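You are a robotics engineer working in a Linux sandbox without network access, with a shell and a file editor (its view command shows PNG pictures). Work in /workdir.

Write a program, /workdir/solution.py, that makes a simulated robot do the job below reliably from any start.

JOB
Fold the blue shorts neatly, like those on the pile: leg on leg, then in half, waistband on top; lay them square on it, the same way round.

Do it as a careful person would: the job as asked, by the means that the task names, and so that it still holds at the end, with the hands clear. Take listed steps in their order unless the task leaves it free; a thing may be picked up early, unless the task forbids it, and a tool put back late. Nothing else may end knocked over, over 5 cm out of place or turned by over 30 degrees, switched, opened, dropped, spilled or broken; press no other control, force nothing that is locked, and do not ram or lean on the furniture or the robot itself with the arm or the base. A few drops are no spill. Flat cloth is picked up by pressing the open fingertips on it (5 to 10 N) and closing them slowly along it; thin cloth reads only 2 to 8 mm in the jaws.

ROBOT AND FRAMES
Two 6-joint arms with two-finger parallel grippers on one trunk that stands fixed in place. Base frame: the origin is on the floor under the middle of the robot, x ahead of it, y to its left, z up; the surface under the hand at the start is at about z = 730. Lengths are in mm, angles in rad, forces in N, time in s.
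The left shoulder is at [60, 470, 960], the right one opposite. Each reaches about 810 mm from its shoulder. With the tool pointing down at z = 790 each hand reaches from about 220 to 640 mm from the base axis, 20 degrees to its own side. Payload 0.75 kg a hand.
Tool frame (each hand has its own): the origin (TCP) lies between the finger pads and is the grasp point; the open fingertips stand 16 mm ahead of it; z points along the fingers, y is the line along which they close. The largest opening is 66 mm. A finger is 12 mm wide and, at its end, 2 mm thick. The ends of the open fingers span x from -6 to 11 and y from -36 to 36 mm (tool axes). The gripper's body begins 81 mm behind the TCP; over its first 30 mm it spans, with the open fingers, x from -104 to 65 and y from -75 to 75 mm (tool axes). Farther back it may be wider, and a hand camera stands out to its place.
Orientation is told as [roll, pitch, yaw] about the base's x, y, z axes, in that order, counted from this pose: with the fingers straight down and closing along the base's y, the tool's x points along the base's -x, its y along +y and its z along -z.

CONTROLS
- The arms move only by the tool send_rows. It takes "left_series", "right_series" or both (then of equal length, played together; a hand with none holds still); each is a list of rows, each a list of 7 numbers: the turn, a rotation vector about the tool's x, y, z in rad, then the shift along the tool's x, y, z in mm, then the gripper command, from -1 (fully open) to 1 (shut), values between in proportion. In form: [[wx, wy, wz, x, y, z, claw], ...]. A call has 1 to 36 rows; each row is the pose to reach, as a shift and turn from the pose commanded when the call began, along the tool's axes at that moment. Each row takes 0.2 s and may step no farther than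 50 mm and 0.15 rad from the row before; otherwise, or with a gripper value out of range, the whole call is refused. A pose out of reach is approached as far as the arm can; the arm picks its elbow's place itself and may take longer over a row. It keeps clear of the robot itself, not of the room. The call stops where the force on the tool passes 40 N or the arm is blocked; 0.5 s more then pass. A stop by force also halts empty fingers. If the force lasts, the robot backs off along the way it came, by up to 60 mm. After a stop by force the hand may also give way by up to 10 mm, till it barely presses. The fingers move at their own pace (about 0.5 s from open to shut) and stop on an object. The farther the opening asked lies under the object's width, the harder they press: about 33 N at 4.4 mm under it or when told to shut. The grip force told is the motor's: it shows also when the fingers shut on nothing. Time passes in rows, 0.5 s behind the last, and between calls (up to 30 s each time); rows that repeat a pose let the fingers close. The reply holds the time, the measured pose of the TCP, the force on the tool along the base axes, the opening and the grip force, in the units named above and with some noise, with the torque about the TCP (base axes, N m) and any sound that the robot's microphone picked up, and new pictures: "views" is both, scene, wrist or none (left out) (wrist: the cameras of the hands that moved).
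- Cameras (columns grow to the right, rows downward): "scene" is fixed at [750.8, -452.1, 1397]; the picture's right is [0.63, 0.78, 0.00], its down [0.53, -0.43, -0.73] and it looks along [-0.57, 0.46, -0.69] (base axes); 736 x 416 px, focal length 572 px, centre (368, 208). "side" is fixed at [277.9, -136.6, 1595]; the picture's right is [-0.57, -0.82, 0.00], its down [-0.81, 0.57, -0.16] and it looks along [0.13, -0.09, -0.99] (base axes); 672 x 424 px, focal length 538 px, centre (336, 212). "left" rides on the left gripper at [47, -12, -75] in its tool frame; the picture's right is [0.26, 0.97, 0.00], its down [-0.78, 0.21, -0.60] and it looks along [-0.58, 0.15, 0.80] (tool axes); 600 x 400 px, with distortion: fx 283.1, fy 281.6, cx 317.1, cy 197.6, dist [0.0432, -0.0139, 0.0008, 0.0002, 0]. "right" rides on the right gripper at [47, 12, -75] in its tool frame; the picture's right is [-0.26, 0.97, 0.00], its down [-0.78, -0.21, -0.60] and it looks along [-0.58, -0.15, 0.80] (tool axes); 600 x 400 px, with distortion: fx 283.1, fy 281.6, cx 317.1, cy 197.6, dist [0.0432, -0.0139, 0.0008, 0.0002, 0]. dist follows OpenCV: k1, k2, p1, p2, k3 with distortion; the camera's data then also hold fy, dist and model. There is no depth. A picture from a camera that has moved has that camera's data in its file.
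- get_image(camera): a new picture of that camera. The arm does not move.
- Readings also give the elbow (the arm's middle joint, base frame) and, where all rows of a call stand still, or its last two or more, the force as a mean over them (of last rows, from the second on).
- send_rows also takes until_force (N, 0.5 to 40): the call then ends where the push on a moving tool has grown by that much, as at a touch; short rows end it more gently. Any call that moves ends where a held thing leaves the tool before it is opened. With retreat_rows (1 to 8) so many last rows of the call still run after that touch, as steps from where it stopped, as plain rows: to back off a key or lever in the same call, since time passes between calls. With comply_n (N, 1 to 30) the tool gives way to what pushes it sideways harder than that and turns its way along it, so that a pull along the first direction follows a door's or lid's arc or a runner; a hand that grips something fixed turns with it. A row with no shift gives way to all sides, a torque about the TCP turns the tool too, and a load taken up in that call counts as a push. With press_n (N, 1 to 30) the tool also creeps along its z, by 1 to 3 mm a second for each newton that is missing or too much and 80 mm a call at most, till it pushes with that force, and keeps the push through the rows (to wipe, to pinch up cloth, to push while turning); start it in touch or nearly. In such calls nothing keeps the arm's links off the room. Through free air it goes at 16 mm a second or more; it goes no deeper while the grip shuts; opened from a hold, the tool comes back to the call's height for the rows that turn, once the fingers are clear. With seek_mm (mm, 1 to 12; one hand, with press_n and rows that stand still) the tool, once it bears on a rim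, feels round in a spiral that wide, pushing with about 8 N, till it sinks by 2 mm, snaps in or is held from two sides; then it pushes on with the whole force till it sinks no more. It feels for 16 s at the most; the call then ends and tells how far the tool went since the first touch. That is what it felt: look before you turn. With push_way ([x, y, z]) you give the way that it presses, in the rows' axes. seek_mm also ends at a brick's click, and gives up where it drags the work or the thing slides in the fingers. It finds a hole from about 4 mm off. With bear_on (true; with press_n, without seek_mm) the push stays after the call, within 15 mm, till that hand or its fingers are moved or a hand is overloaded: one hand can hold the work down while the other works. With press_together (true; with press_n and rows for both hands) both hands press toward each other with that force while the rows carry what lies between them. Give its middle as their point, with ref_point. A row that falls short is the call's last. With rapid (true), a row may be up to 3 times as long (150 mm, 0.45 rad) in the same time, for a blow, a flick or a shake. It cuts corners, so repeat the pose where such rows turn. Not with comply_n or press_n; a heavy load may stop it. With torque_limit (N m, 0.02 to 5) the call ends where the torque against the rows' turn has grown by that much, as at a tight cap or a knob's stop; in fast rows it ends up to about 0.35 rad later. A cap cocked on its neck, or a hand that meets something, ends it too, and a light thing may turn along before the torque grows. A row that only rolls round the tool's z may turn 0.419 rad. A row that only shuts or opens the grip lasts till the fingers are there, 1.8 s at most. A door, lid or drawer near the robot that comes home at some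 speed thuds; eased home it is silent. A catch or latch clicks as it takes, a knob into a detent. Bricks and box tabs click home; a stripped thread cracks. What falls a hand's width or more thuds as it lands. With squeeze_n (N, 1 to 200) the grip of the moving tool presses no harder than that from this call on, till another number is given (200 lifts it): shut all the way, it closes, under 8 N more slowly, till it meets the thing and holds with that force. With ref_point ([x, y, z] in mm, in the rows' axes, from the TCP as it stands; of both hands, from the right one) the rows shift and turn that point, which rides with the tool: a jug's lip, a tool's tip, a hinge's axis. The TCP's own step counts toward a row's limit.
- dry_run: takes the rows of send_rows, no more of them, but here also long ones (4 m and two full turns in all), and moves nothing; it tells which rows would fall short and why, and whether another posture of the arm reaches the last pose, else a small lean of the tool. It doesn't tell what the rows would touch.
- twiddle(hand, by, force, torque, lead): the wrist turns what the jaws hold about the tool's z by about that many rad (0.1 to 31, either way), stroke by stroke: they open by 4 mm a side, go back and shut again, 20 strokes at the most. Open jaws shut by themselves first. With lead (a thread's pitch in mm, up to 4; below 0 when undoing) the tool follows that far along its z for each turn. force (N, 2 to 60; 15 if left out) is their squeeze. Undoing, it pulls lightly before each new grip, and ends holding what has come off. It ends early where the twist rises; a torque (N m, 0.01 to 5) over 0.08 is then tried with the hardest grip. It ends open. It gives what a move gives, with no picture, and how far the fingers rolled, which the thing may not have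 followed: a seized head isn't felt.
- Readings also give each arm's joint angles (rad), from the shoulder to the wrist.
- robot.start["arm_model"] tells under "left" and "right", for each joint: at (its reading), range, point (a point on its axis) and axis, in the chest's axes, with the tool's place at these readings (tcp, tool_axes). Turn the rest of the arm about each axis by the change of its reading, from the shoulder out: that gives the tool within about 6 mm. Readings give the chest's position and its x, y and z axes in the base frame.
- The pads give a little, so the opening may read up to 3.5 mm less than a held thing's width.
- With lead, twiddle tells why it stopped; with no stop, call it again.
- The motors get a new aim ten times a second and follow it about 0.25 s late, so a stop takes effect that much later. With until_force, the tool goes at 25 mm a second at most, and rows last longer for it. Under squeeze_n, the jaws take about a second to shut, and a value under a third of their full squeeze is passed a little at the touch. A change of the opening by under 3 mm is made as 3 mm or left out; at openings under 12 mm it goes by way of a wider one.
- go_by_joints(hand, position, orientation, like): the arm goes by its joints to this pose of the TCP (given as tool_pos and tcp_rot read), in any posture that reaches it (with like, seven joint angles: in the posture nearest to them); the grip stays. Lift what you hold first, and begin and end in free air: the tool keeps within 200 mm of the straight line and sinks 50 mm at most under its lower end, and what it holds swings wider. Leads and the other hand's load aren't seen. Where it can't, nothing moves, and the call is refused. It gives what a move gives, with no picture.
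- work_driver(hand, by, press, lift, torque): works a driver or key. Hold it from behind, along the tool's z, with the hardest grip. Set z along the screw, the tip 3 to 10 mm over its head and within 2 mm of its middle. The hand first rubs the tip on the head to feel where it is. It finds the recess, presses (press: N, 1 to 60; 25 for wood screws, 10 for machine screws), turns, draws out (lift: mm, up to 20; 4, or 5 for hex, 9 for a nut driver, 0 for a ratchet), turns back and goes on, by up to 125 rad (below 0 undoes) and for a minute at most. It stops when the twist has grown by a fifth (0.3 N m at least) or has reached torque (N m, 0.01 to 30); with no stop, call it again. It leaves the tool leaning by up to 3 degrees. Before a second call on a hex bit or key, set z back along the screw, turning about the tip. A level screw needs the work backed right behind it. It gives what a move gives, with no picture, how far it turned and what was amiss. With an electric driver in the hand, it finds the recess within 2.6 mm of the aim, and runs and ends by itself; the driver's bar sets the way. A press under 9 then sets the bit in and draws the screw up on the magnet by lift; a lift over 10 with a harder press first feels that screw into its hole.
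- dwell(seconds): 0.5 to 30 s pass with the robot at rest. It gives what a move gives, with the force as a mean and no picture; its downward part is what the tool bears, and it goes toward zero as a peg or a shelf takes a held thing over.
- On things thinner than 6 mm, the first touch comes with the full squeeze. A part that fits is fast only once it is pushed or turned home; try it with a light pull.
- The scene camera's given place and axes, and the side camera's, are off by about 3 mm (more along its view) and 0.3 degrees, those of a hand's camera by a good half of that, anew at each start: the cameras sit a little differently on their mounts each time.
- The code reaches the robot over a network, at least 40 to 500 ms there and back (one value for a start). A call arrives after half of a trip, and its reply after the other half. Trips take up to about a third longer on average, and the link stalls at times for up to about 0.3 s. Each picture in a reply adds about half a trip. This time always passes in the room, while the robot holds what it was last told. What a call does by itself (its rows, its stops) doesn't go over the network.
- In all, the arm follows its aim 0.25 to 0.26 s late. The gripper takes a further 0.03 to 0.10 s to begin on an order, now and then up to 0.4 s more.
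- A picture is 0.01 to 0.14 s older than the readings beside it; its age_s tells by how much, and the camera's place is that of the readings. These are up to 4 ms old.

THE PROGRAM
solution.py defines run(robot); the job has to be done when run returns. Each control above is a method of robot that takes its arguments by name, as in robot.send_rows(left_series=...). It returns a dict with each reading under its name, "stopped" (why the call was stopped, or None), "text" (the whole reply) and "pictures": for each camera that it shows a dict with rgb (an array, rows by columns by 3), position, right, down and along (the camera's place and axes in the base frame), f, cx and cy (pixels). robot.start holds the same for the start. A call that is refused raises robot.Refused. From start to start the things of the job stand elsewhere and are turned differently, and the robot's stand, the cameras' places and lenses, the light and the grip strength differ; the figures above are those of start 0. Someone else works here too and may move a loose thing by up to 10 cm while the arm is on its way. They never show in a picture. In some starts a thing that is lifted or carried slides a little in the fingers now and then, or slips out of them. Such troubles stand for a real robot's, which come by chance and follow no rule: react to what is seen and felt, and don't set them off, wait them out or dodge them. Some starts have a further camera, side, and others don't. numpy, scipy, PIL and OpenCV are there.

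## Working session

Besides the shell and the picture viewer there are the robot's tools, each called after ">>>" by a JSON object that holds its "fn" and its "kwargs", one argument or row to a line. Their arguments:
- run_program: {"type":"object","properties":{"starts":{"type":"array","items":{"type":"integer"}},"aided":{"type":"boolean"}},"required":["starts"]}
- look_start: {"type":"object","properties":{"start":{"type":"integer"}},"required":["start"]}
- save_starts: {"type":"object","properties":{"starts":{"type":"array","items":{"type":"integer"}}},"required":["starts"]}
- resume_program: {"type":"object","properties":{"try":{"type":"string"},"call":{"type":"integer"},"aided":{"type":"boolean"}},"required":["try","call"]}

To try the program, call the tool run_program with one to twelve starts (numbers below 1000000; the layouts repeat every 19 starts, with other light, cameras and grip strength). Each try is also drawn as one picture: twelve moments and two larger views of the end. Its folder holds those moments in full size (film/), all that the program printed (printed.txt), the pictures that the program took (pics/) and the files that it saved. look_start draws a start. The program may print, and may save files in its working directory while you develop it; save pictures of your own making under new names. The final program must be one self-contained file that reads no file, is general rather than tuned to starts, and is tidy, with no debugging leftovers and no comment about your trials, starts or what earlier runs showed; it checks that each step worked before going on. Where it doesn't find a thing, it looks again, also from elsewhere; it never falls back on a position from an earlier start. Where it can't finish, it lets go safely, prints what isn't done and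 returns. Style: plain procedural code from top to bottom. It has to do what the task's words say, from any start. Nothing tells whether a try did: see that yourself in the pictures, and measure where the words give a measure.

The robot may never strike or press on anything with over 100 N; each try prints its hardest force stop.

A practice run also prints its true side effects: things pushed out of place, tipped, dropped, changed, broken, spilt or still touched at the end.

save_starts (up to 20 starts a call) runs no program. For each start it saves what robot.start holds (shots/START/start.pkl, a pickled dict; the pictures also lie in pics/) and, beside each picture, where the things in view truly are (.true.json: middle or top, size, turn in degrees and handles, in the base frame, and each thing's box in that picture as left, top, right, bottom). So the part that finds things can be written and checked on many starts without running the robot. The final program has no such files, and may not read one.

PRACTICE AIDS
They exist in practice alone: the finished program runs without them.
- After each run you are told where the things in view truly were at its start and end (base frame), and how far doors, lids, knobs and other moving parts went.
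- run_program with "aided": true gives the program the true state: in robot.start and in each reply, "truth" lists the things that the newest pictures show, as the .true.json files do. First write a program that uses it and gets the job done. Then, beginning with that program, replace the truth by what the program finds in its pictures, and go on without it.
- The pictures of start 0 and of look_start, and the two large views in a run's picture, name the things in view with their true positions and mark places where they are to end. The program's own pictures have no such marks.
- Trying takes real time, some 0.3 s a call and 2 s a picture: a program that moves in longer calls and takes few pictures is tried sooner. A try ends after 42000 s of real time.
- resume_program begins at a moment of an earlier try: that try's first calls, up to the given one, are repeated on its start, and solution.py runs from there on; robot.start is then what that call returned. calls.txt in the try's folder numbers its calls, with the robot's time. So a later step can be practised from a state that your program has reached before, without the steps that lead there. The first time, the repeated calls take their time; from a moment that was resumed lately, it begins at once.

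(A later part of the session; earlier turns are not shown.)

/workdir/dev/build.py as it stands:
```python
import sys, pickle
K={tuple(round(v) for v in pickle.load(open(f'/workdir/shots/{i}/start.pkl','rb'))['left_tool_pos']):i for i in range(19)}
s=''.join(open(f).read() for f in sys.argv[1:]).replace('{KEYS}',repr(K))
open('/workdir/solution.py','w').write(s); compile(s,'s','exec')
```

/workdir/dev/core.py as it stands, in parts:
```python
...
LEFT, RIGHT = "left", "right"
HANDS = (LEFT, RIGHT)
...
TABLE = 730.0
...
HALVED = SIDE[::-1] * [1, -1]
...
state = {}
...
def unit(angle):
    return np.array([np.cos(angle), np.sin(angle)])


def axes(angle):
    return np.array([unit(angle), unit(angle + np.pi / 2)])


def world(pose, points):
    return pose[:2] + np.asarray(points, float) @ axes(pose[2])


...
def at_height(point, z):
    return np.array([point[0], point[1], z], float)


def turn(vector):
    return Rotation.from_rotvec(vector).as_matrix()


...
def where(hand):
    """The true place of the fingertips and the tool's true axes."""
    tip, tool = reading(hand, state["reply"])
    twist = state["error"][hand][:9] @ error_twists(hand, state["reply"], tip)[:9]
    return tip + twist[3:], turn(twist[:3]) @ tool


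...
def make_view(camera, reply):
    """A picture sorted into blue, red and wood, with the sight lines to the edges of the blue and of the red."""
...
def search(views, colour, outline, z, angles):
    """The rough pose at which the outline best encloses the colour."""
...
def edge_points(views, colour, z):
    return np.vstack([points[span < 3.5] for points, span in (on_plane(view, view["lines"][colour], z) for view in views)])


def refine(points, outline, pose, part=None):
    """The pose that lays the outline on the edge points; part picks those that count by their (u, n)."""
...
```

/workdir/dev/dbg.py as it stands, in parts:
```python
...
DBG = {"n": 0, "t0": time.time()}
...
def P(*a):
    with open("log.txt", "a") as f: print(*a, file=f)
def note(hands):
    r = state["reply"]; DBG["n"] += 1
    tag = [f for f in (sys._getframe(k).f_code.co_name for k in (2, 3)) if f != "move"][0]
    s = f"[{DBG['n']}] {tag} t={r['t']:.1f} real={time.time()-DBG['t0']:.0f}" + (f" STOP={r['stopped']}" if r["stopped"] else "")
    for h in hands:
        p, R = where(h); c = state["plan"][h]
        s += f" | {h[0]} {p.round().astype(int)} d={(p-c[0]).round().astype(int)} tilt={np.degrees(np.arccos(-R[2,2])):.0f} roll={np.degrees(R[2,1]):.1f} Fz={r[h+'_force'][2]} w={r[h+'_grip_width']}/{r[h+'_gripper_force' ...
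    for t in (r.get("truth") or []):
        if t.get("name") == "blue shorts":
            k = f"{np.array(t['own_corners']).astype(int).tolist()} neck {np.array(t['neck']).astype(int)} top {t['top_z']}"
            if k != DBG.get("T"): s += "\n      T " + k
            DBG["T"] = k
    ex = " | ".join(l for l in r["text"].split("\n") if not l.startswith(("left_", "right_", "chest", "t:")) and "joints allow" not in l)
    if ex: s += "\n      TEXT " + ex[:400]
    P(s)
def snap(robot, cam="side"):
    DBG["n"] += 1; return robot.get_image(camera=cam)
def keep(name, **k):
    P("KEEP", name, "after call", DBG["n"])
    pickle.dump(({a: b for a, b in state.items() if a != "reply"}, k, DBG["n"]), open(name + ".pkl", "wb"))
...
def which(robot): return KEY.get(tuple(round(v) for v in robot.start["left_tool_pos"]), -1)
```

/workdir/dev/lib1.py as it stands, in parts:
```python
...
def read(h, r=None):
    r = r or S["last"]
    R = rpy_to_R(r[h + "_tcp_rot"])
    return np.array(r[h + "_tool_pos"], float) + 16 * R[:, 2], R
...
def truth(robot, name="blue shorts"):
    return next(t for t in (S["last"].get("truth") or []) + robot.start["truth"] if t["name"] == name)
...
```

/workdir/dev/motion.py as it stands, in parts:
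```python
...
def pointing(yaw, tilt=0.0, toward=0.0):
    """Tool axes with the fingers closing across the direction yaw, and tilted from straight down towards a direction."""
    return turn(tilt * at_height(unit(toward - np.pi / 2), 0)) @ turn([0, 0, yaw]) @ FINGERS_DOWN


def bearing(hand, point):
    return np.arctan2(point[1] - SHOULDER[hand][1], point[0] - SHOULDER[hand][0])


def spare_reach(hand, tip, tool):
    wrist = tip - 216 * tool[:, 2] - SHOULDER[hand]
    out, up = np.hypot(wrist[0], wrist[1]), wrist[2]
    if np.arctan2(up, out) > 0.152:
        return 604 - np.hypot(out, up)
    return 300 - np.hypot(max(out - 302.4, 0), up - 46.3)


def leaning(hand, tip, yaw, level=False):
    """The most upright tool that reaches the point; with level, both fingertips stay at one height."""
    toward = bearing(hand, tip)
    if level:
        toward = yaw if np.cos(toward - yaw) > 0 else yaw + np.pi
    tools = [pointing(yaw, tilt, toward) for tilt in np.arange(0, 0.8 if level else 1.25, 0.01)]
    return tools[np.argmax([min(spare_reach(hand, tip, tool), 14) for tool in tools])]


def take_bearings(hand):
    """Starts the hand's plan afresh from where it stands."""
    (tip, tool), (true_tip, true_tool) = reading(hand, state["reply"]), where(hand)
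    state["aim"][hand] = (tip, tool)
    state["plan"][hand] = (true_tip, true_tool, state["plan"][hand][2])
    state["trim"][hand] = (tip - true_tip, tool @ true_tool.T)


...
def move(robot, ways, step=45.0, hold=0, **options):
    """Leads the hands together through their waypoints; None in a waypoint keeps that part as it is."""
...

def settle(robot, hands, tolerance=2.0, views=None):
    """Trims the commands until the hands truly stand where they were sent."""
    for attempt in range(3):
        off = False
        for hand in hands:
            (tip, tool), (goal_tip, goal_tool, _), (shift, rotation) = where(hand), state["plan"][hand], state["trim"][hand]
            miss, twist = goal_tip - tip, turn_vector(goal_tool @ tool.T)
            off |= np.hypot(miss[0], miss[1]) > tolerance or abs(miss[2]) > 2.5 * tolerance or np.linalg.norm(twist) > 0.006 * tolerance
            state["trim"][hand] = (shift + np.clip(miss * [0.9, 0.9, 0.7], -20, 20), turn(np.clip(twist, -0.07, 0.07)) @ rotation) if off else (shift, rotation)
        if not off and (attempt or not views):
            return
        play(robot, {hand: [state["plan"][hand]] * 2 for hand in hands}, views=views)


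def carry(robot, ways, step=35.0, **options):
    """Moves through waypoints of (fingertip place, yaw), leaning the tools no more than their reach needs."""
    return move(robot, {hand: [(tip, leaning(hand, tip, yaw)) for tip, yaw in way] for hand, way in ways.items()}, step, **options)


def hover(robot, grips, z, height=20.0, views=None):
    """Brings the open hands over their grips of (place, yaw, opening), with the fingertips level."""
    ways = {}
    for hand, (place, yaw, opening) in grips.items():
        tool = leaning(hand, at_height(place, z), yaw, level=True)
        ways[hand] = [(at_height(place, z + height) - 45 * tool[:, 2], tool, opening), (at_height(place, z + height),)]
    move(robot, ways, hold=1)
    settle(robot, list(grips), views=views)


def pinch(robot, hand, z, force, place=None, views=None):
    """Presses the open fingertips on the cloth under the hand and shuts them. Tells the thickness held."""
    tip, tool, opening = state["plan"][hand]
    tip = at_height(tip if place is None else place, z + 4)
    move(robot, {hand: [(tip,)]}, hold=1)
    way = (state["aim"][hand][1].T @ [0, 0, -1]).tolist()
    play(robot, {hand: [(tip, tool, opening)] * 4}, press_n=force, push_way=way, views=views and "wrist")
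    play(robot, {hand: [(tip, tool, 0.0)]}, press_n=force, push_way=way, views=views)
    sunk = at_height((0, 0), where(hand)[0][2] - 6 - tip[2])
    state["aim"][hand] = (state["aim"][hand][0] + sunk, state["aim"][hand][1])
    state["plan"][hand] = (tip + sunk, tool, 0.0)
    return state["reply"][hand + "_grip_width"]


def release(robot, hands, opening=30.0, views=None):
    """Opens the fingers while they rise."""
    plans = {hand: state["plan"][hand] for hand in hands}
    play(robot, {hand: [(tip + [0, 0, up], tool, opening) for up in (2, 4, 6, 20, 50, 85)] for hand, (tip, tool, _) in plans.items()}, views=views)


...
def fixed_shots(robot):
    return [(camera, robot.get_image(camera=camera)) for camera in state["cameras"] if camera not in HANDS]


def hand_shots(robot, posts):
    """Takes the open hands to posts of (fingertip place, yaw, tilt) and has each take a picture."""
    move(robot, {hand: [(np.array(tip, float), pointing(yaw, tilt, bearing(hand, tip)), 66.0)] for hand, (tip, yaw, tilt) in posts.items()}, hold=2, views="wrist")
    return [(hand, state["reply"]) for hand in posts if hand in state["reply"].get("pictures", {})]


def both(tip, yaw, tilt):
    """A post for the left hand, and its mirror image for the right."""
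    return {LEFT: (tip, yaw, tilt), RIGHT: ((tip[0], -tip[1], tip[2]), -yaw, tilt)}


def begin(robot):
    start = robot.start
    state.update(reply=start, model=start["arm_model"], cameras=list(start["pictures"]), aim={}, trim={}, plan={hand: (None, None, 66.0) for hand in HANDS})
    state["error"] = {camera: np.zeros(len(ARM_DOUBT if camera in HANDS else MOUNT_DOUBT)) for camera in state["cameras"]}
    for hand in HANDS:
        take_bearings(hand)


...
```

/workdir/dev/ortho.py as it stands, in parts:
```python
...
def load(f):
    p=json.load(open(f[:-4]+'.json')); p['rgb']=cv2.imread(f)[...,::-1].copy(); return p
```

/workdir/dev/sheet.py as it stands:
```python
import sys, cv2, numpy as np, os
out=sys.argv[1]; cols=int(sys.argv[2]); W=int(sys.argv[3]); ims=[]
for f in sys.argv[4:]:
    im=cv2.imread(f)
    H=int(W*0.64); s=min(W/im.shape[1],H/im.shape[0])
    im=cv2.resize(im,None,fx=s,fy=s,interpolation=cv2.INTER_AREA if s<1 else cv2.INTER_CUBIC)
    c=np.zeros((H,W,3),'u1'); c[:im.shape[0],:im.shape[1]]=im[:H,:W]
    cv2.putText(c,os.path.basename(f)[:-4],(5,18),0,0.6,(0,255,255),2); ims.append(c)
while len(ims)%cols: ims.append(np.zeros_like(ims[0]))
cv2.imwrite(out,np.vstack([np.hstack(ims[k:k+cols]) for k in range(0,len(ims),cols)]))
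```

View /workdir/pics/s.png

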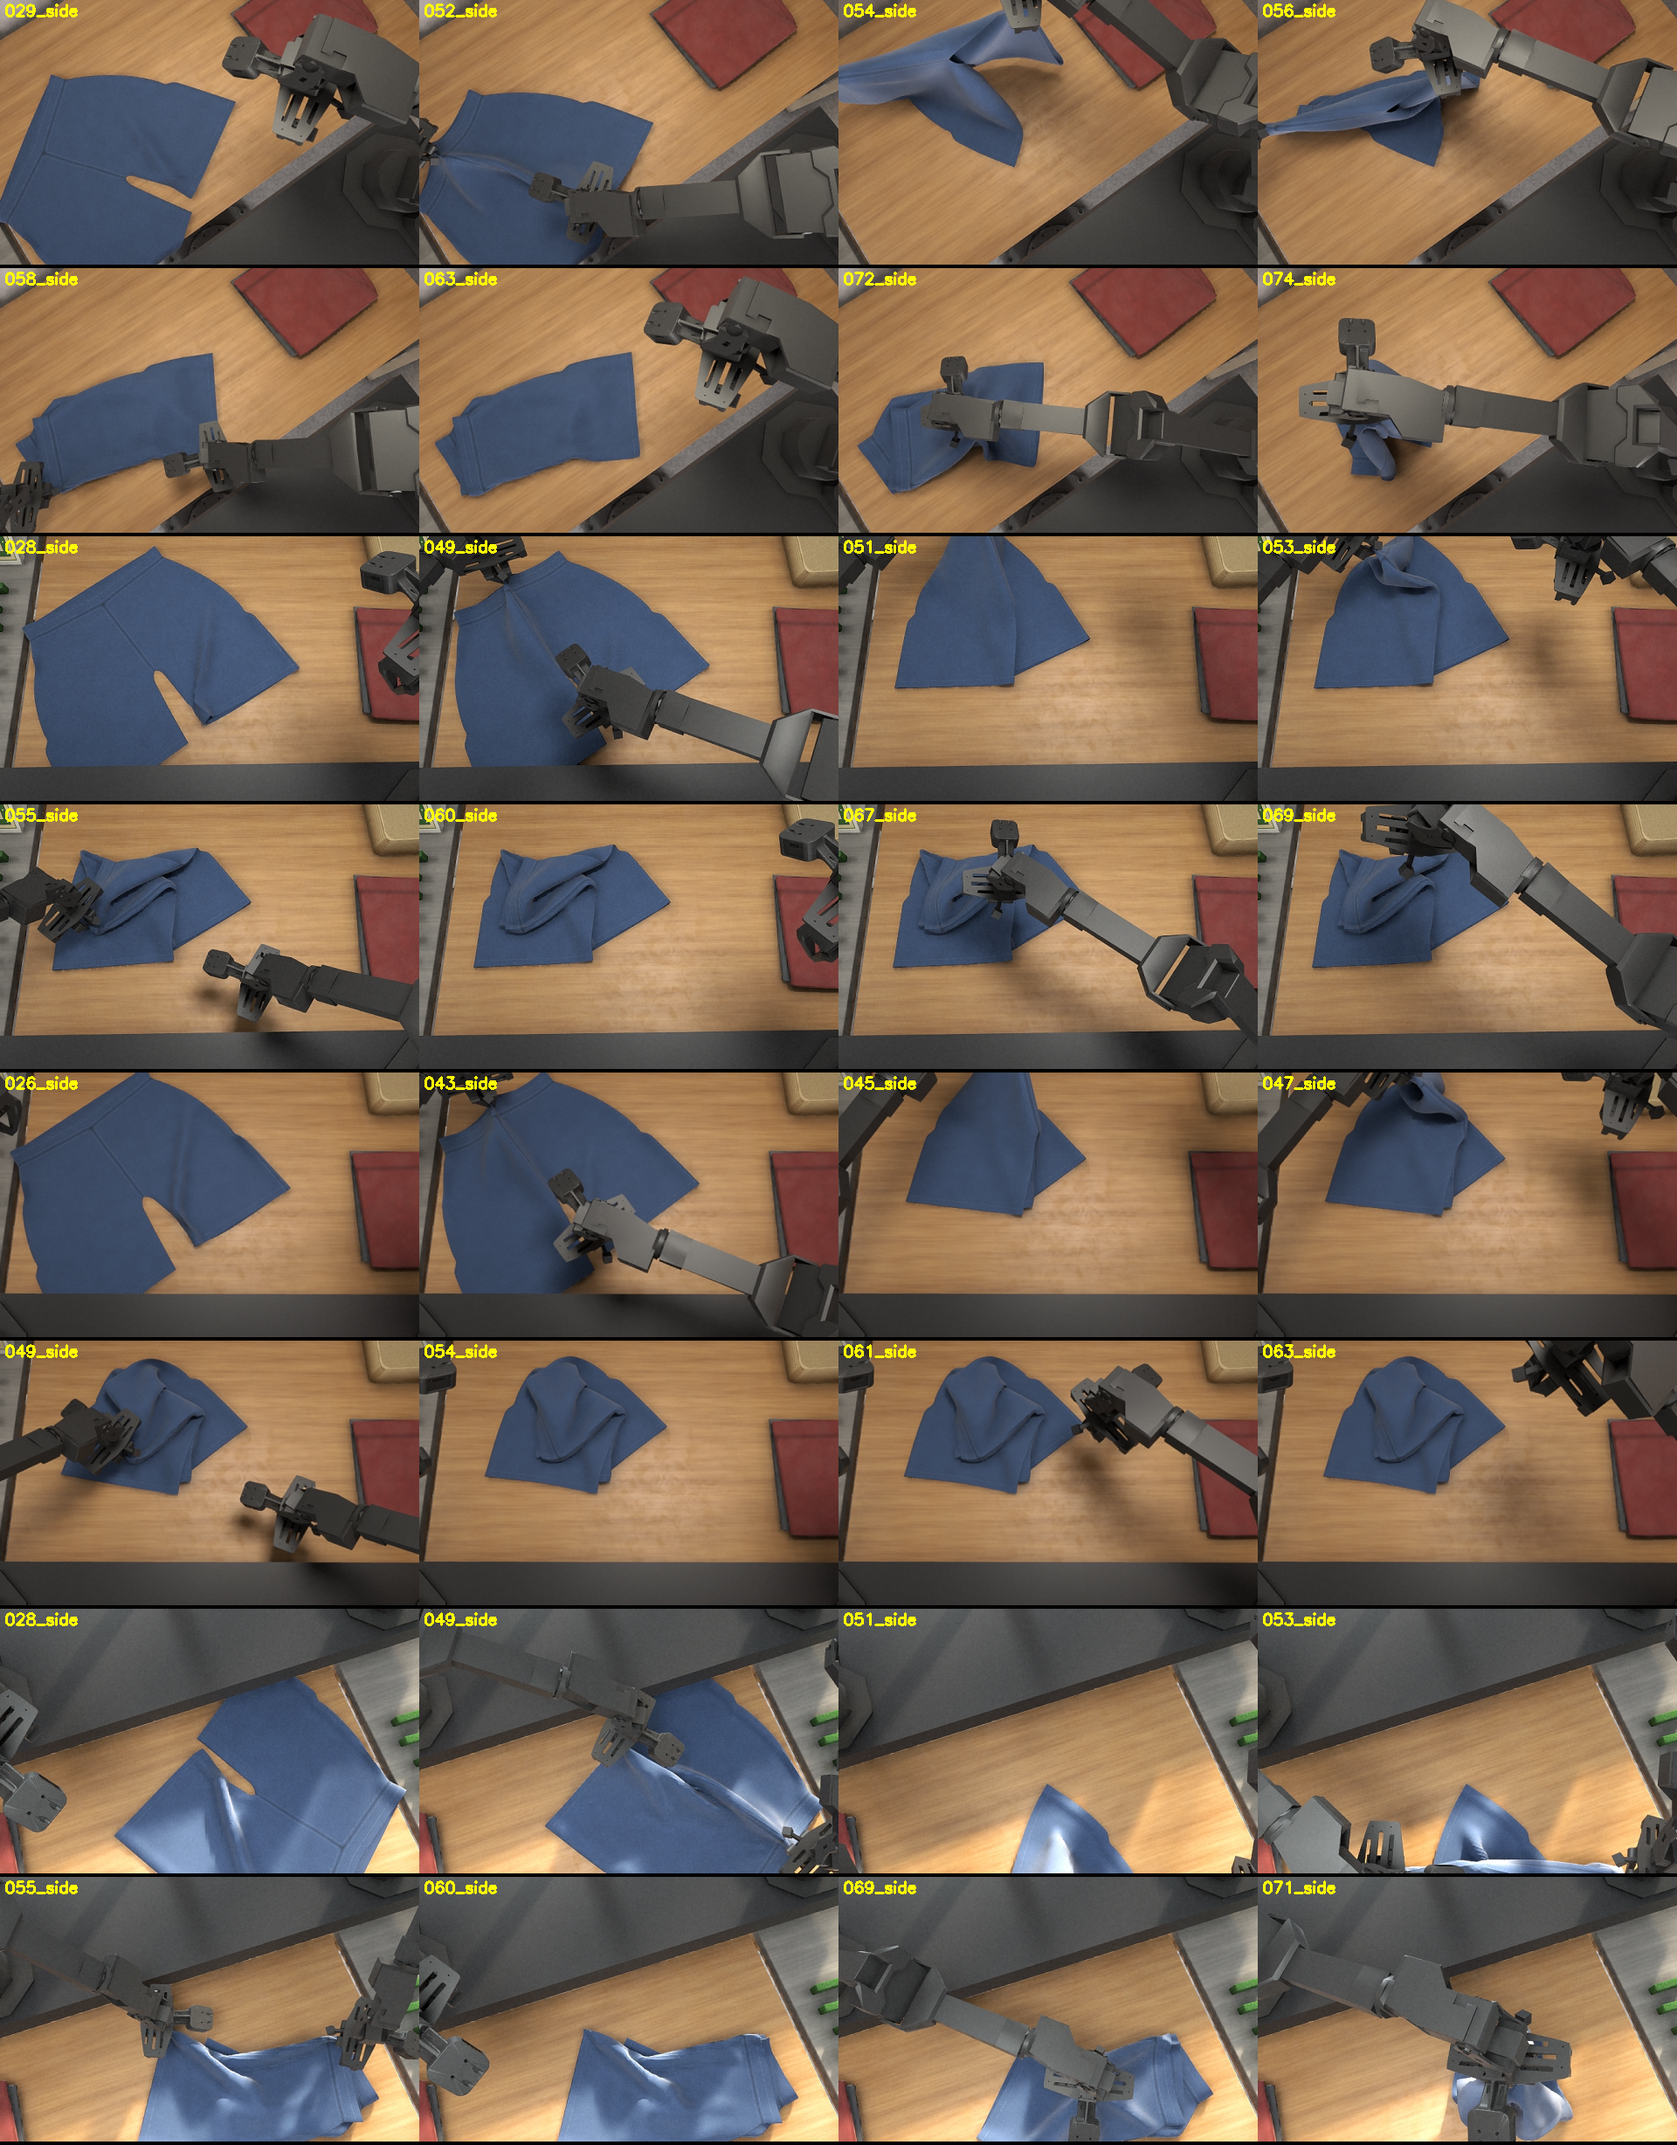

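```bash
cd /workdir; for s in 3 4 15; do grep -E "^(gap|turned|survey|halved)|w=[0-9]\.|STOP|TEXT" runs/009_start$s/log.txt | cut -c1-200 | awk 'NR<=2||NR>=7' | head -14; done;  for s in 0 3 4 15; do ls runs/009_start$s/pics/*_right.png | xargs -n1 basename | tr '\n' ' '; echo; done
```

```text
survey [189.8 -59.7  -0.1] 0.5197938322792177 pile [ 400.3 -565.1] -1.3735399175659264
[13] play t=28.3 real=176 | r [ 258 -121  733] d=[ 0  1 -3] tilt=0 roll=0.2 Fz=11.1 w=2.4/13
[31] play t=55.5 real=434 | l [612 235 734] d=[ 5 -1 -3] tilt=6 roll=-1.0 Fz=9.9 w=4.8/29
gap [250.4 -25.8   0.6] 60.5 [16.  -2.2]
[38] play t=63.2 real=600 | r [274 -11 733] d=[ 6  2 -3] tilt=1 roll=0.5 Fz=10.1 w=0.0/21
[39] play t=65.3 real=641 | l [604 237 793] d=[ -7   3 -37] tilt=2 roll=-1.1 Fz=-4.9 w=4.5/30 | r [271 -15 836] d=[ -4  -5 -24] tilt=3 roll=-0.9 Fz=-2.9 w=0.0/20
[41] play t=70.2 real=713 | l [718 114 965] d=[ -1   2 -15] tilt=55 roll=-45.4 Fz=-2.2 w=4.5/30 | r [ 554 -266 1062] d=[-13   0   2] tilt=12 roll=-7.5 Fz=-4.7 w=0.0/20
[43] play t=72.3 real=752 | l [636 151 868] d=[  0   5 -27] tilt=22 roll=-21.0 Fz=-3.0 w=4.5/30 | r [ 475 -233  951] d=[ -7   0 -14] tilt=3 roll=2.5 Fz=1.0 w=0.0/21
[45] play t=75.7 real=840 | l [431 234 739] d=[ 7 -1 -3] tilt=1 roll=-1.4 Fz=5.2 w=4.8/30 | r [ 269 -147  745] d=[1 3 3] tilt=1 roll=0.6 Fz=2.8 w=0.0/21
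halved [ 342.7 -135.6   90.9] [ 347.7 -138.1   92. ]
      TEXT right hand out of reach, approached as far as the arm can: row 14 (row 14: joint 2 at its end (1 is at the shoulder); short by 22.0 mm and 0.0 rad)
      TEXT right hand out of reach, approached as far as the arm can: row 1 (row 1: joint 2 at its end (1 is at the shoulder); short by 20.0 mm and 0.0 rad)
      TEXT right hand out of reach, approached as far as the arm can: row 1 (row 1: joint 2 at its end (1 is at the shoulder); short by 18.0 mm and 0.0 rad)
[54] play t=88.3 real=940 | r [470  57 749] d=[-2 -4 10] tilt=45 roll=-0.6 Fz=0.7 w=0.0/22
survey [194.   38.1  -0.2] 0.44820445229807104 pile [ 371.5 -479.7] 2.461771842571028
[11] play t=30.9 real=185 | r [261 -19 732] d=[ 3  5 -4] tilt=1 roll=1.3 Fz=10.2 w=2.7/7
[26] play t=60.8 real=509 | l [620 336 733] d=[ 6 -1 -4] tilt=1 roll=-0.5 Fz=12.7 w=4.6/33
gap [271.3  76.9   0.7] 65.0 [28.   0.5]
[32] play t=70.2 real=720 | r [294  93 730] d=[ 6  3 -6] tilt=4 roll=0.5 Fz=13.8 w=0.0/25
[33] play t=72.6 real=779 | l [609 338 795] d=[ -7   2 -35] tilt=2 roll=1.5 Fz=-4.0 w=4.6/34 | r [294  89 824] d=[ -3  -4 -36] tilt=6 roll=3.3 Fz=-3.9 w=0.0/26
[35] play t=79.0 real=892 | l [713 109 969] d=[ -1   9 -11] tilt=54 roll=-46.0 Fz=-3.6 w=4.6/33 | r [ 562 -262 1060] d=[-5  4  0] tilt=10 roll=-6.6 Fz=-6.4 w=0.0/26
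[37] play t=82.2 real=953 | l [632 139 885] d=[  1   4 -10] tilt=24 roll=-22.6 Fz=-2.6 w=4.2/33 | r [ 481 -233  949] d=[ -2   1 -16] tilt=3 roll=2.2 Fz=0.8 w=0.0/26
[39] play t=86.8 real=1069 | l [426 224 738] d=[ 7  0 -4] tilt=1 roll=-0.8 Fz=6.2 w=4.6/33 | r [ 271 -146  744] d=[3 4 2] tilt=1 roll=0.8 Fz=2.9 w=0.0/26
halved [285.2 134.5  45.1] [298.2 168.9  40.3]
      TEXT right hand out of reach, approached as far as the arm can: row 8 (row 8: the arm is stretched; short by 14.0 mm and 0.035 rad)
[48] play t=103.2 real=1308 STOP=stopped in row 1 (right hand): the force on the tool passed its limit at 48 N (the readings are from after the stop); the commanded pose is now the measured one | r [4
      TEXT stops so far: 1, the hardest at 48 N | stopped in row 1 (right hand): the force on the tool passed its limit at 48 N (the readings are from after the stop); the commanded pose is now the me
[49] play t=105.8 real=1317 | r [430 -80 854] d=[ 2 -3  3] tilt=1 roll=-1.0 Fz=-2.4 w=0.0/22
survey [ 188.  -108.1   -0.4] 0.5620398481742581 pile [ 388.3 -654.1] -1.1029652833402208
[12] play t=27.3 real=119 | r [ 260 -168  731] d=[ 3  2 -5] tilt=1 roll=0.5 Fz=9.4 w=4.2/34
[30] play t=58.6 real=490 | l [620 185 731] d=[ 4 -1 -6] tilt=19 roll=-0.9 Fz=12.5 w=4.4/33
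gap [246.6 -55.1   0.6] 14.0 [18. 30.]
[36] play t=67.3 real=679 | r [270 -36 731] d=[ 6  5 -5] tilt=1 roll=0.4 Fz=18.4 w=8.4/32
[37] play t=69.6 real=725 | l [601 204 788] d=[ -9   7 -42] tilt=4 roll=-2.3 Fz=-4.2 w=4.4/33 | r [280 -52 837] d=[ -2  -2 -23] tilt=2 roll=-1.0 Fz=-4.5 w=2.2/12
[39] play t=74.9 real=824 | l [710 103 959] d=[ -7  -5 -21] tilt=54 roll=-45.5 Fz=-1.3 w=4.4/34 | r [ 556 -261 1058] d=[-11   5  -2] tilt=12 roll=-6.5 Fz=-7.3 w=2.2/12
[41] play t=77.6 real=865 | l [632 145 866] d=[ -2   3 -29] tilt=22 roll=-21.3 Fz=-0.9 w=4.2/32 | r [ 476 -230  946] d=[ -7   3 -19] tilt=3 roll=2.7 Fz=1.8 w=2.2/12
[43] play t=81.7 real=944 | l [429 233 734] d=[ 7  2 -8] tilt=1 roll=-0.8 Fz=8.9 w=4.2/33 | r [ 271 -145  744] d=[3 5 2] tilt=1 roll=0.2 Fz=2.5 w=2.2/12
halved [ 224.4 -121.4   61.1] [ 224.9 -126.3   62.3]
[53] play t=102.6 real=1449 | r [454 -12 739] d=[7 3 0] tilt=22 roll=1.5 Fz=9.3 w=4.2/8
[54] play t=105.0 real=1506 | r [452 -16 825] d=[ -2  -4 -33] tilt=4 roll=3.7 Fz=-5.1 w=4.0/6
[56] play t=108.1 real=1564 | r [ 455   -6 1020] d=[  1   6 -38] tilt=22 roll=21.2 Fz=-5.9 w=4.0/6
000_right.png 001_right.png 002_right.png 004_right.png 005_right.png 022_right.png 024_right.png 026_right.png 043_right.png 048_right.png 049_right.png 051_right.png 053_right.png 055_right.png 057_right.png 060_right.png 068_right.png 069_right.png 071_right.png 073_right.png 
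000_right.png 001_right.png 002_right.png 004_right.png 005_right.png 021_right.png 023_right.png 025_right.png 040_right.png 046_right.png 047_right.png 048_right.png 050_right.png 052_right.png 054_right.png 057_right.png 063_right.png 065_right.png 066_right.png 068_right.png 
000_right.png 001_right.png 002_right.png 004_right.png 005_right.png 019_right.png 021_right.png 023_right.png 035_right.png 040_right.png 041_right.png 042_right.png 044_right.png 046_right.png 048_right.png 051_right.png 058_right.png 059_right.png 060_right.png 062_right.png 
000_right.png 001_right.png 002_right.png 004_right.png 005_right.png 021_right.png 023_right.png 025_right.png 040_right.png 045_right.png 046_right.png 048_right.png 050_right.png 052_right.png 054_right.png 057_right.png 065_right.png 066_right.png 068_right.png 070_right.png 
```

```bash
cd /workdir; f(){ s=$1; shift; for n in "$@"; do echo runs/009_start$s/pics/${n}_right.png; done; }; python dev/sheet.py pics/s.png 6 330 $(f 0 022 024 043 048 049 051; f 3 021 023 040 046 047 048; f 4 019 021 035 040 041 042; f 15 021 023 040 045 046 048)
```

```text
(no output)
```

View /workdir/pics/s.png

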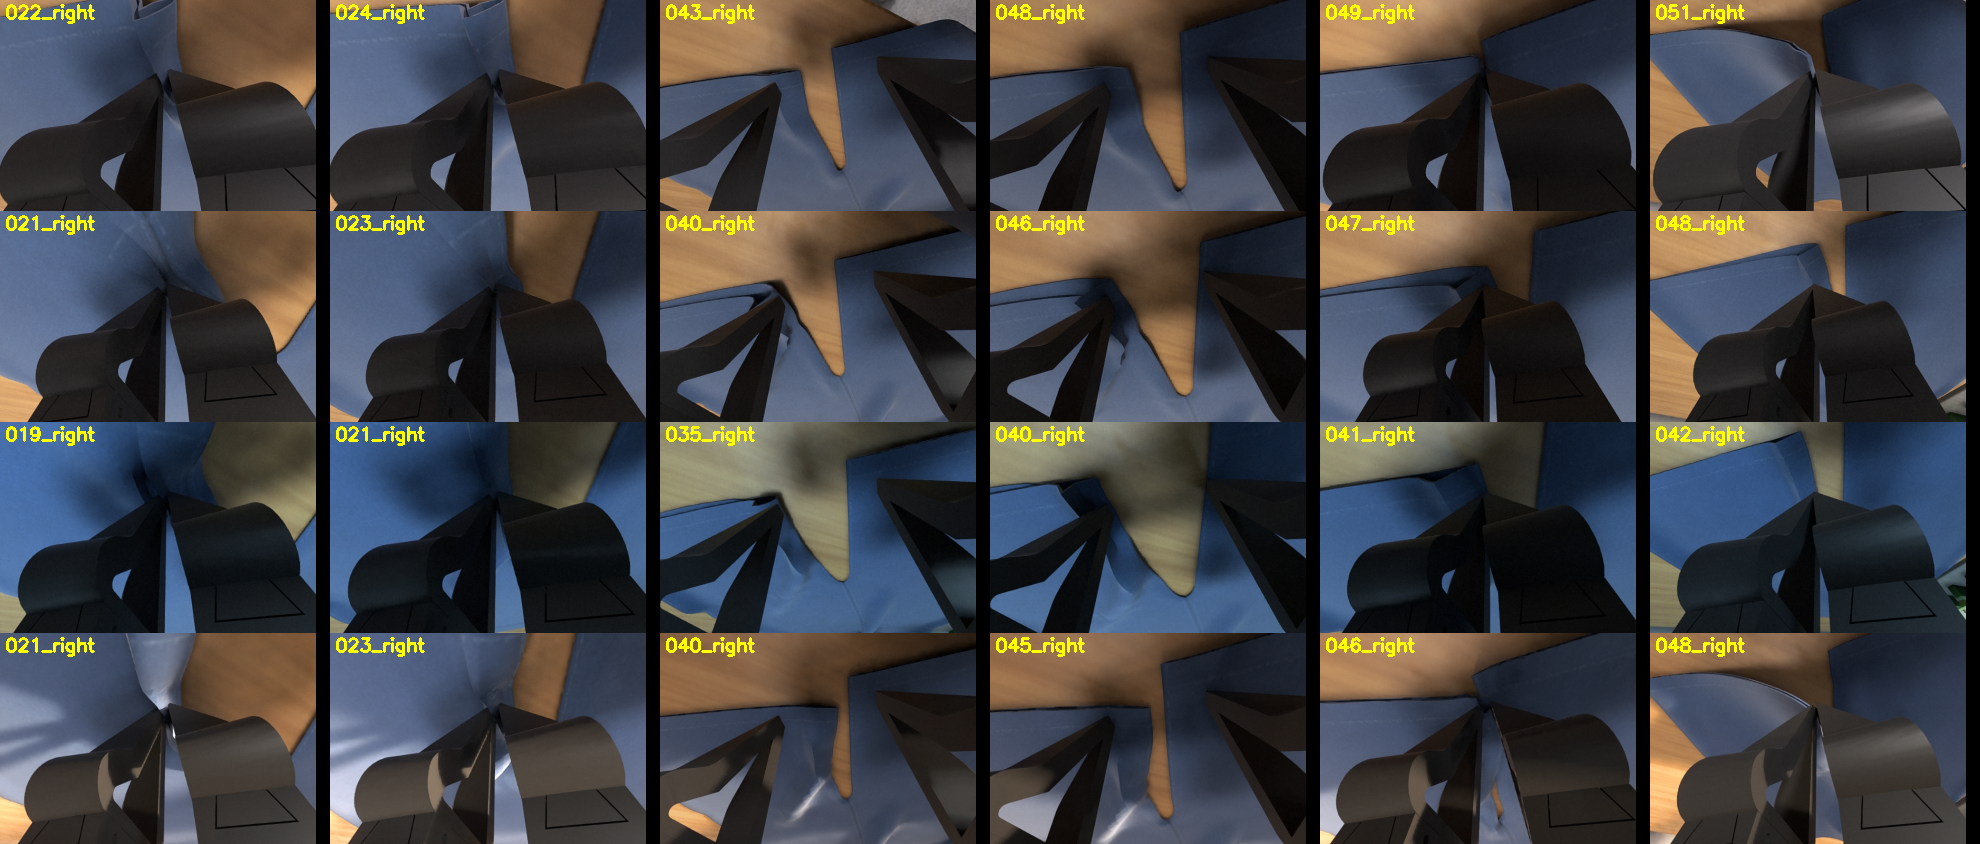

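```bash
cd /workdir; python - <<'E'
s=open('dev/motion.py').read()
a=s.index('def leaning('); b=s.index('def take_bearings')
s=s[:a]+'''def leaning(hand, tip, yaw, level=False):
    """The most upright tool that reaches the point and clears the robot; with level, both fingertips stay at one height."""
    toward, tilts = bearing(hand, tip), np.arange(0, 0.8 if level else 1.25, 0.01)
    if tip[0] < 255 and tip[2] < 880:
        toward, tilts = np.pi, np.array([min((255 - tip[0]) / 105, 0.6)])
    if level:
        toward = yaw if np.cos(toward - yaw) > 0 else yaw + np.pi
    tools = [pointing(yaw, tilt, toward) for tilt in tilts]
    return tools[np.argmax([min(spare_reach(hand, tip, tool), 14) for tool in tools])]


'''+s[b:]
a=s.index('def hover('); b=s.index('def pinch')
s=s[:a]+'''def hover(robot, grips, z, height=18.0, views=None):
    """Brings the open hands over their grips of (place, yaw, opening, dip). The finger on the side that dip points to stands that much lower."""
    ways = {}
    for hand, (place, yaw, opening, dip) in grips.items():
        tool = turn(np.cross([0, 0, 1], at_height(dip, 0)) / opening) @ leaning(hand, at_height(place, z), yaw, level=True)
        ways[hand] = [(at_height(place, z + height) - 45 * tool[:, 2], tool, opening), (at_height(place, z + height),)]
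    move(robot, ways, hold=1)
    settle(robot, list(grips), views=views)


'''+s[b:]
s=s.replace("for attempt in range(3):","for attempt in range(2):").replace("def settle(robot, hands, tolerance=2.0","def settle(robot, hands, tolerance=2.5")
open('dev/motion.py','w').write(s)
s=open('dev/dbg.py').read()
s=s.replace('''    tag = [f for f in (sys._getframe(k).f_code.co_name for k in (2, 3)) if f != "move"][0]''','''    tag = [f for f in (sys._getframe(k).f_code.co_name for k in (2, 3, 4)) if f not in ("move", "carry")][0]''')
s=s.replace("def keep(","def truth():\n    return np.array([t for t in state['reply']['truth'] if t['name'] == 'blue shorts'][0]['own_corners'])[:, :2]\ndef keep(")
open('dev/dbg.py','w').write(s)
E
cat > dev/f2.py <<'E'


def look(robot, *posts):
    shots = [shot for post in posts for shot in hand_shots(robot, post)]
    return [make_view(*shot) for shot in shots + fixed_shots(robot)]


def centred(x, y, angle):
    return np.r_[np.array([x, y]) - 240 * unit(angle), angle]


def between(first, last, share):
    middle = world(first, (240, 0)) * (1 - share) + world(last, (240, 0)) * share
    return centred(*middle, first[2] + share * (last[2] - first[2]))


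def slide(robot, poses, spots, yaws, up=10):
    carry(robot, {hand: [(at_height(world(pose, spot), TABLE + up), pose[2] + yaws[hand]) for pose in poses] for hand, spot in spots.items()}, 28, hold=1, views="both"); snap(robot)


def edge_grip(pose, spot, outward, yaw, opening=44.0, dip=2.0):
    """spot lies on the edge; the outer finger lands 9 mm beside it."""
    way = unit(pose[2] + outward)
    return world(pose, spot) - (opening / 2 - 9) * way, pose[2] + yaw, opening, dip * way


def turn_cw(robot, shorts, spot, two):
    goal = centred(405, 20, np.radians(-97))
    yaws = {LEFT: 0.0, RIGHT: 0.35}
    hover(robot, {LEFT: edge_grip(shorts, (28, 315), np.pi / 2, 0), RIGHT: (world(shorts, spot), shorts[2] + yaws[RIGHT], 36.0, np.zeros(2))}, TABLE + 2)
    pinch(robot, RIGHT, TABLE + 2, 7); pinch(robot, LEFT, TABLE + 2, 7, views="wrist")
    spots = {LEFT: np.array([28, 298.0]), RIGHT: np.array(spot, float)}
    slide(robot, [between(shorts, goal, s) for s in np.linspace(0, 0.55, 8)], spots, yaws)
    if two:
        release(robot, [RIGHT]); mid = between(shorts, goal, 0.55)
        c = truth(); d = c[3] - c[2]; a = np.arctan2(d[1], d[0]) - np.pi / 2; now = np.r_[(c[2] + c[3]) / 2 - 480 * unit(a), a]
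        spots[RIGHT] = np.array([462.0, two]); yaws[RIGHT] = np.pi / 2
        hover(robot, {RIGHT: edge_grip(now, (478, two), 0, np.pi / 2)}, TABLE + 2); pinch(robot, RIGHT, TABLE + 2, 7)
    slide(robot, [between(shorts, goal, s) for s in np.linspace(0.55, 1, 7)], spots, yaws)
    release(robot, [RIGHT])
    views = look(robot, {RIGHT: ((400, -330, 1000), 1.2, -0.1)})
    c = truth(); d = c[3] - c[2]; a = np.arctan2(d[1], d[0]) - np.pi / 2; now = np.r_[c[3] - 479 * unit(a) - 197 * unit(a + np.pi / 2), a]
    P("turned", now * [1, 1, 57.3], goal * [1, 1, 57.3]); keep("turned", shorts=now)
    hover(robot, {RIGHT: edge_grip(now, (458, 198), np.pi / 2, np.pi)}, TABLE + 2); pinch(robot, RIGHT, TABLE + 2, 7, views="wrist")
    return centred(540, 20, goal[2]), (LEFT, RIGHT)


def turn_ccw(robot, shorts):
    goal = centred(575, 0, np.radians(88))
    spots = {LEFT: np.array([370, 225.0]), RIGHT: np.array([40, -170.0])}; yaws = {LEFT: -0.45, RIGHT: 0.0}
    hover(robot, {hand: (world(shorts, spots[hand]), shorts[2] + yaws[hand], 36.0, np.zeros(2)) for hand in HANDS}, TABLE + 2)
    pinch(robot, RIGHT, TABLE + 2, 7); pinch(robot, LEFT, TABLE + 2, 7)
    mid = centred(world(shorts, (240, 0))[0] + 30, 40, np.radians(44))
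    slide(robot, [between(shorts, mid, s) for s in np.linspace(0, 1, 7)], spots, yaws)
    slide(robot, [between(mid, goal, s) for s in np.linspace(0, 1, 7)], spots, yaws)
    release(robot, HANDS); look(robot, both((330, 400, 1050), -0.9, -0.1))
    c = truth(); d = c[3] - c[0]; a = np.arctan2(d[1], d[0]) + np.arctan2(119, 480)
    hem, waist = np.r_[c[0], a], np.r_[c[3], a]; keep("turned")
    hover(robot, {RIGHT: edge_grip(hem, (28, -2), np.pi / 2, 0), LEFT: edge_grip(waist, (-22, 0), np.pi / 2, -np.pi)}, TABLE + 2)
    pinch(robot, RIGHT, TABLE + 2, 7); pinch(robot, LEFT, TABLE + 2, 7)
    return centred(380, 0, np.radians(85)), (RIGHT, LEFT)


def fold_over(robot, goal, hands):
    hem_hand, waist_hand = hands
    side = -np.sign(goal[2]) * np.pi

    def go(pose, *stations, hold=1):
        carry(robot, {hem_hand: [(at_height(world(pose, (28, s[0])), TABLE + s[1]), pose[2]) for s in stations],
                      waist_hand: [(at_height(world(pose, (458, s[2])), TABLE + s[3]), pose[2] + side) for s in stations]}, 28, hold=hold, views="both"); snap(robot)

    def bottom():
        c = truth(); d = c[2] - c[1]; a = np.arctan2(d[1], d[0]) - np.arctan2(119, 480)
        pose = np.r_[(c[1] + 317 * unit(a + np.pi / 2) + c[2] - 480 * unit(a) + 197 * unit(a + np.pi / 2)) / 2, a]
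        P("bottom", pose * [1, 1, 57.3], np.linalg.norm(d)); return pose

    go(goal, (175, 215, 122, 112) if hem_hand == LEFT else (130, 290, 90, 180))
    go(bottom(), (0, 285, 0, 170), hold=2)
    go(bottom(), (-120, 255, -70, 150), (-230, 150, -138, 95), (-275, 70, -165, 55), hold=2)
    pose = bottom(); keep("landing", pose=pose)
    go(pose, (-292, 14, -172, 14)); settle(robot, HANDS)
    release(robot, HANDS, 30)
    views = look(robot, both((300, 330, 1080), -0.8, -0.15))
    found = search(views, "blue", HALVED, TABLE + 4, pose[2] + np.arange(-0.4, 0.41, 0.04))
    halved = refine(edge_points(views, "blue", TABLE + 4), HALVED, found)
    P("halved", found * [1, 1, 57.3], halved * [1, 1, 57.3])
    return halved


def trail(grip, angle, path, held):
    """The angles that the folded shorts take when their held point is drawn along the path."""
    angles = []
    for point in path:
        arm, step = (held - [116, -143]) @ axes(angle), point - grip
        angle, grip = angle + (arm[0] * step[1] - arm[1] * step[0]) / (arm @ arm + 108 ** 2), point
        angles.append(angle)
    return np.array(angles)


def fold_half(robot, halved, pile, across, force):
    yaws = {LEFT: -np.pi / 2, RIGHT: np.pi / 2 if halved[2] < 0 else -np.pi / 2}
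    grips = {LEFT: (world(halved, (202, -22)), halved[2] + yaws[LEFT], 54.0, np.zeros(2)), RIGHT: (world(halved, (202, -266)), halved[2] + yaws[RIGHT], 54.0, np.zeros(2))}
    if across:
        yaws[RIGHT] = np.pi if halved[2] < 0 else 0
        grips[RIGHT] = edge_grip(halved, (205, -288), -np.pi / 2, yaws[RIGHT], 56.0, 4.0)
    for hand in (RIGHT, LEFT):
        hover(robot, {hand: grips[hand]}, TABLE + 5); pinch(robot, hand, TABLE + 5, force, views="wrist")
    span = np.linalg.norm(where(LEFT)[0] - where(RIGHT)[0]); first = (where(LEFT)[0] + where(RIGHT)[0])[:2] / 2

    def go(*stations):
        carry(robot, {hand: [(at_height(middle + sign * span / 2 * unit(angle + np.pi / 2), TABLE + up), angle + yaws[hand]) for middle, angle, up in stations] for hand, sign in ((LEFT, 1), (RIGHT, -1))}, 30, hold=1, views="both"); snap(robot)

    way = np.radians(35); last = np.array([295.0, -175.0]) - span / 2 * unit(way + np.pi / 2); top = last + 300 * unit(way)
    go((first, halved[2], 120))
    go((first, halved[2], 330), *[(first + s * (top - first), halved[2] + s * (way - halved[2]), 330) for s in np.linspace(0, 1, 7)[1:]])
    go((top - 10 * unit(way), way, 265), (top - 90 * unit(way), way, 190))
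    go((top - 200 * unit(way), way, 100), (last, way, 48))
    tip = state["plan"][LEFT][0]; carry(robot, {LEFT: [(at_height(tip, TABLE + 22), way + yaws[LEFT])]}, hold=1)
    release(robot, [LEFT], 40); look(robot, {LEFT: ((380, 0, 1100), -1.4, 0.2)})
    keep("draped", way=way, yaws=yaws, pile=pile)
    held = np.array([20.0, -266]); start, end = where(RIGHT)[0][:2], world(pile, held + [0, -4])
    shares = np.linspace(0, 1, 31)[1:, None]; side = np.array([start[1] - end[1], end[0] - start[0]])
    paths = [start + shares * (end - start) + bow * 4 * shares * (1 - shares) * side for bow in np.arange(-0.5, 0.5, 0.01)]
    path = min(paths, key=lambda p: abs(trail(start, way, p, held)[-1] - pile[2])); angles = trail(start, way, path, held)
    for part in np.split(np.arange(30), 3):
        carry(robot, {RIGHT: [(at_height(path[i], TABLE + 52), angles[i] + yaws[RIGHT]) for i in part[1::2]]}, 35, hold=1, views="both"); snap(robot); snap(robot, LEFT)
        P("predicted", np.degrees(angles[part[-1]]))
    release(robot, [RIGHT], 40); look(robot, {RIGHT: ((pile[0] + 20, pile[1] - 100, 1100), 0.0, -0.1)})
E
cat > dev/e6.py <<'E'


def run(robot):
    k = which(robot); begin(robot)
    shorts, pile = survey(robot)
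    spot, two, across, force = {0: ((380, -130), 0, 0, 10), 4: ((400, -60), 0, 1, 10), 3: ((370, -225), -60, 0, 14), 15: ((300, -140), 0, 1, 8), 1: ((370, -225), 60, 0, 7), 12: (None, 0, 0, 10)}[k]
    goal, hands = turn_cw(robot, shorts, spot, two) if spot else turn_ccw(robot, shorts)
    halved = fold_over(robot, goal, hands)
    keep("halved", halved=halved, pile=pile)
    fold_half(robot, halved, pile, across, force)
E
python dev/build.py dev/core.py dev/motion.py dev/dbg.py dev/f2.py dev/e6.py
cat > dev/mock.py <<'E'
# kinematic stand-in: checks row limits, reach and exceptions only
import sys, pickle, numpy as np, importlib.util, os
os.chdir('/tmp'); open('log.txt','w')
sp=importlib.util.spec_from_file_location('s','/workdir/solution.py'); S=importlib.util.module_from_spec(sp); sp.loader.exec_module(S)
from scipy.spatial.transform import Rotation as R
class Bot:
    class Refused(Exception): pass
    def __init__(s,k):
        s.start=pickle.load(open(f'/workdir/shots/{k}/start.pkl','rb')); s.r=dict(s.start); s.t=0
        s.p={h:(np.array(s.start[h+'_tool_pos']),R.from_euler('xyz',s.start[h+'_tcp_rot']).as_matrix()@S.FINGERS_DOWN) for h in S.HANDS}
    def get_image(s,camera): return {'pictures':s.start['pictures']}
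    def send_rows(s,views=None,**k):
        r=dict(s.r)
        for h in S.HANDS:
            rows=k.get(h+'_series')
            if not rows: continue
            assert len(rows)<=36; p,Q=s.p[h]; prev=np.zeros(7)
            for w in np.array(rows):
                assert np.linalg.norm(w[3:6]-prev[3:6])<=50,(h,w,prev); assert (R.from_rotvec(w[:3])*R.from_rotvec(prev[:3]).inv()).magnitude()<=.15,(h,w,prev); prev=w
                p2,Q2=p+Q@w[3:6],Q@R.from_rotvec(w[:3]).as_matrix(); tip=p2+16*Q2[:,2]; m=S.spare_reach(h,tip,Q2)
                yaw=(np.arctan2(-Q2[1,0],-Q2[0,0])-S.bearing(h,tip)+np.pi)%(2*np.pi)-np.pi
                if m<3 or abs(yaw)>2.85: print('  reach',h,tip.round(),round(m),round(yaw,2),'call',S.DBG['n']+1)
            s.p[h]=(p2,Q2); r[h+'_tool_pos']=p2.tolist(); r[h+'_tcp_rot']=R.from_matrix(Q2@S.FINGERS_DOWN).as_euler('xyz').tolist(); r[h+'_grip_width']=max(3,33*(1-w[6])); n=len(rows)
        s.t+=0.2*n+0.9; r['t']=s.t; s.r=r; return r
def fake(S,k):
    import json
    T=[t for t in json.load(open(f'/workdir/shots/{k}/pics/000_side.true.json'))['things'] if t['name']=='blue shorts'][0]; c=np.array(T['own_corners'])[:,:2]
    cur={'p':np.r_[(c[0]+c[1])/2,0]}
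    def survey(robot): S.state['cast']={c:(0,0) for c in S.state['cameras']}; return cur['p'],np.array([260.,min(-305,cur['p'][1]-370),0])
    S.survey=survey; S.look=lambda robot,*p:[S.hand_shots(robot,q) for q in p]; S.search=lambda *a:cur['p']; S.refine=lambda *a:cur['p']; S.edge_points=lambda *a:0
    S.truth=lambda:S.world(cur['p'],[(0,317),(0,-317),(480,-197),(480,197)])
    sl,fo=S.slide,S.fold_over
    def slide(robot,poses,*a,**k): cur['p']=poses[-1]; return sl(robot,poses,*a,**k)
    def fold(robot,goal,*a): cur['p']=goal; return fo(robot,goal,*a)
    S.slide,S.fold_over=slide,fold
k=int(sys.argv[1]); fake(S,k); b=Bot(k); S.run(b); print(k,'ok',round(b.t),S.DBG['n'])
E
for k in 0 4 3 15 1 12; do python dev/mock.py $k 2>&1 | tail -n 7; done
```

```text
  reach left [ 359.  -44. 1040.] -5 -0.25 call 46
  reach left [ 369.  -22. 1073.] -17 -0.34 call 46
  reach left [ 380.    0. 1106.] -32 -0.43 call 46
  reach left [ 380.    0. 1106.] -32 -0.43 call 46
  reach left [ 380.    0. 1106.] -32 -0.43 call 46
0 ok 100 57
  reach left [ 380.   -0. 1106.] -32 -0.43 call 46
  reach left [ 380.   -0. 1106.] -32 -0.43 call 46
  reach right [ 280. -585.  893.] 316 -2.93 call 57
  reach right [ 280. -578.  903.] 313 -3.1 call 57
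  reach right [ 280. -570.  914.] 310 3.02 call 57
  reach right [ 280. -563.  924.] 306 2.86 call 57
4 ok 102 57
  s += f" | {h[0]} {p.round().astype(int)} d={(p-c[0]).round().astype(int)} tilt={np.degrees(np.arccos(-R[2,2])):.0f} roll={np.degrees(R[2,1]):.1f} Fz={r[h+'_force'][2]} w={r[h+'_grip_width']}/{r[h+'_gripper_force']:.0f}"
  reach left [ 359.  -44. 1040.] -5 -0.25 call 51
  reach left [ 369.  -22. 1073.] -17 -0.34 call 51
  reach left [ 380.   -0. 1106.] -32 -0.43 call 51
  reach left [ 380.   -0. 1106.] -32 -0.43 call 51
  reach left [ 380.   -0. 1106.] -32 -0.43 call 51
3 ok 108 62
  reach right [ 537. -307.  854.] 94 -2.86 call 42
  reach left [ 359.  -44. 1040.] -5 -0.25 call 46
  reach left [ 369.  -22. 1073.] -17 -0.34 call 46
  reach left [ 380.   -0. 1106.] -32 -0.43 call 46
  reach left [ 380.   -0. 1106.] -32 -0.43 call 46
  reach left [ 380.   -0. 1106.] -32 -0.43 call 46
15 ok 103 57
  s += f" | {h[0]} {p.round().astype(int)} d={(p-c[0]).round().astype(int)} tilt={np.degrees(np.arccos(-R[2,2])):.0f} roll={np.degrees(R[2,1]):.1f} Fz={r[h+'_force'][2]} w={r[h+'_grip_width']}/{r[h+'_gripper_force']:.0f}"
  reach left [ 359.  -44. 1040.] -5 -0.25 call 51
  reach left [ 369.  -22. 1073.] -17 -0.34 call 51
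  reach left [ 380.   -0. 1106.] -32 -0.43 call 51
  reach left [ 380.   -0. 1106.] -32 -0.43 call 51
  reach left [ 380.   -0. 1106.] -32 -0.43 call 51
1 ok 107 62
  reach right [642. -61. 773.] -2 -0.74 call 39
  reach left [ 359.  -44. 1040.] -5 -0.25 call 49
  reach left [ 369.  -22. 1073.] -17 -0.34 call 49
  reach left [ 380.   -0. 1106.] -32 -0.43 call 49
  reach left [ 380.   -0. 1106.] -32 -0.43 call 49
  reach left [ 380.   -0. 1106.] -32 -0.43 call 49
12 ok 101 60
```

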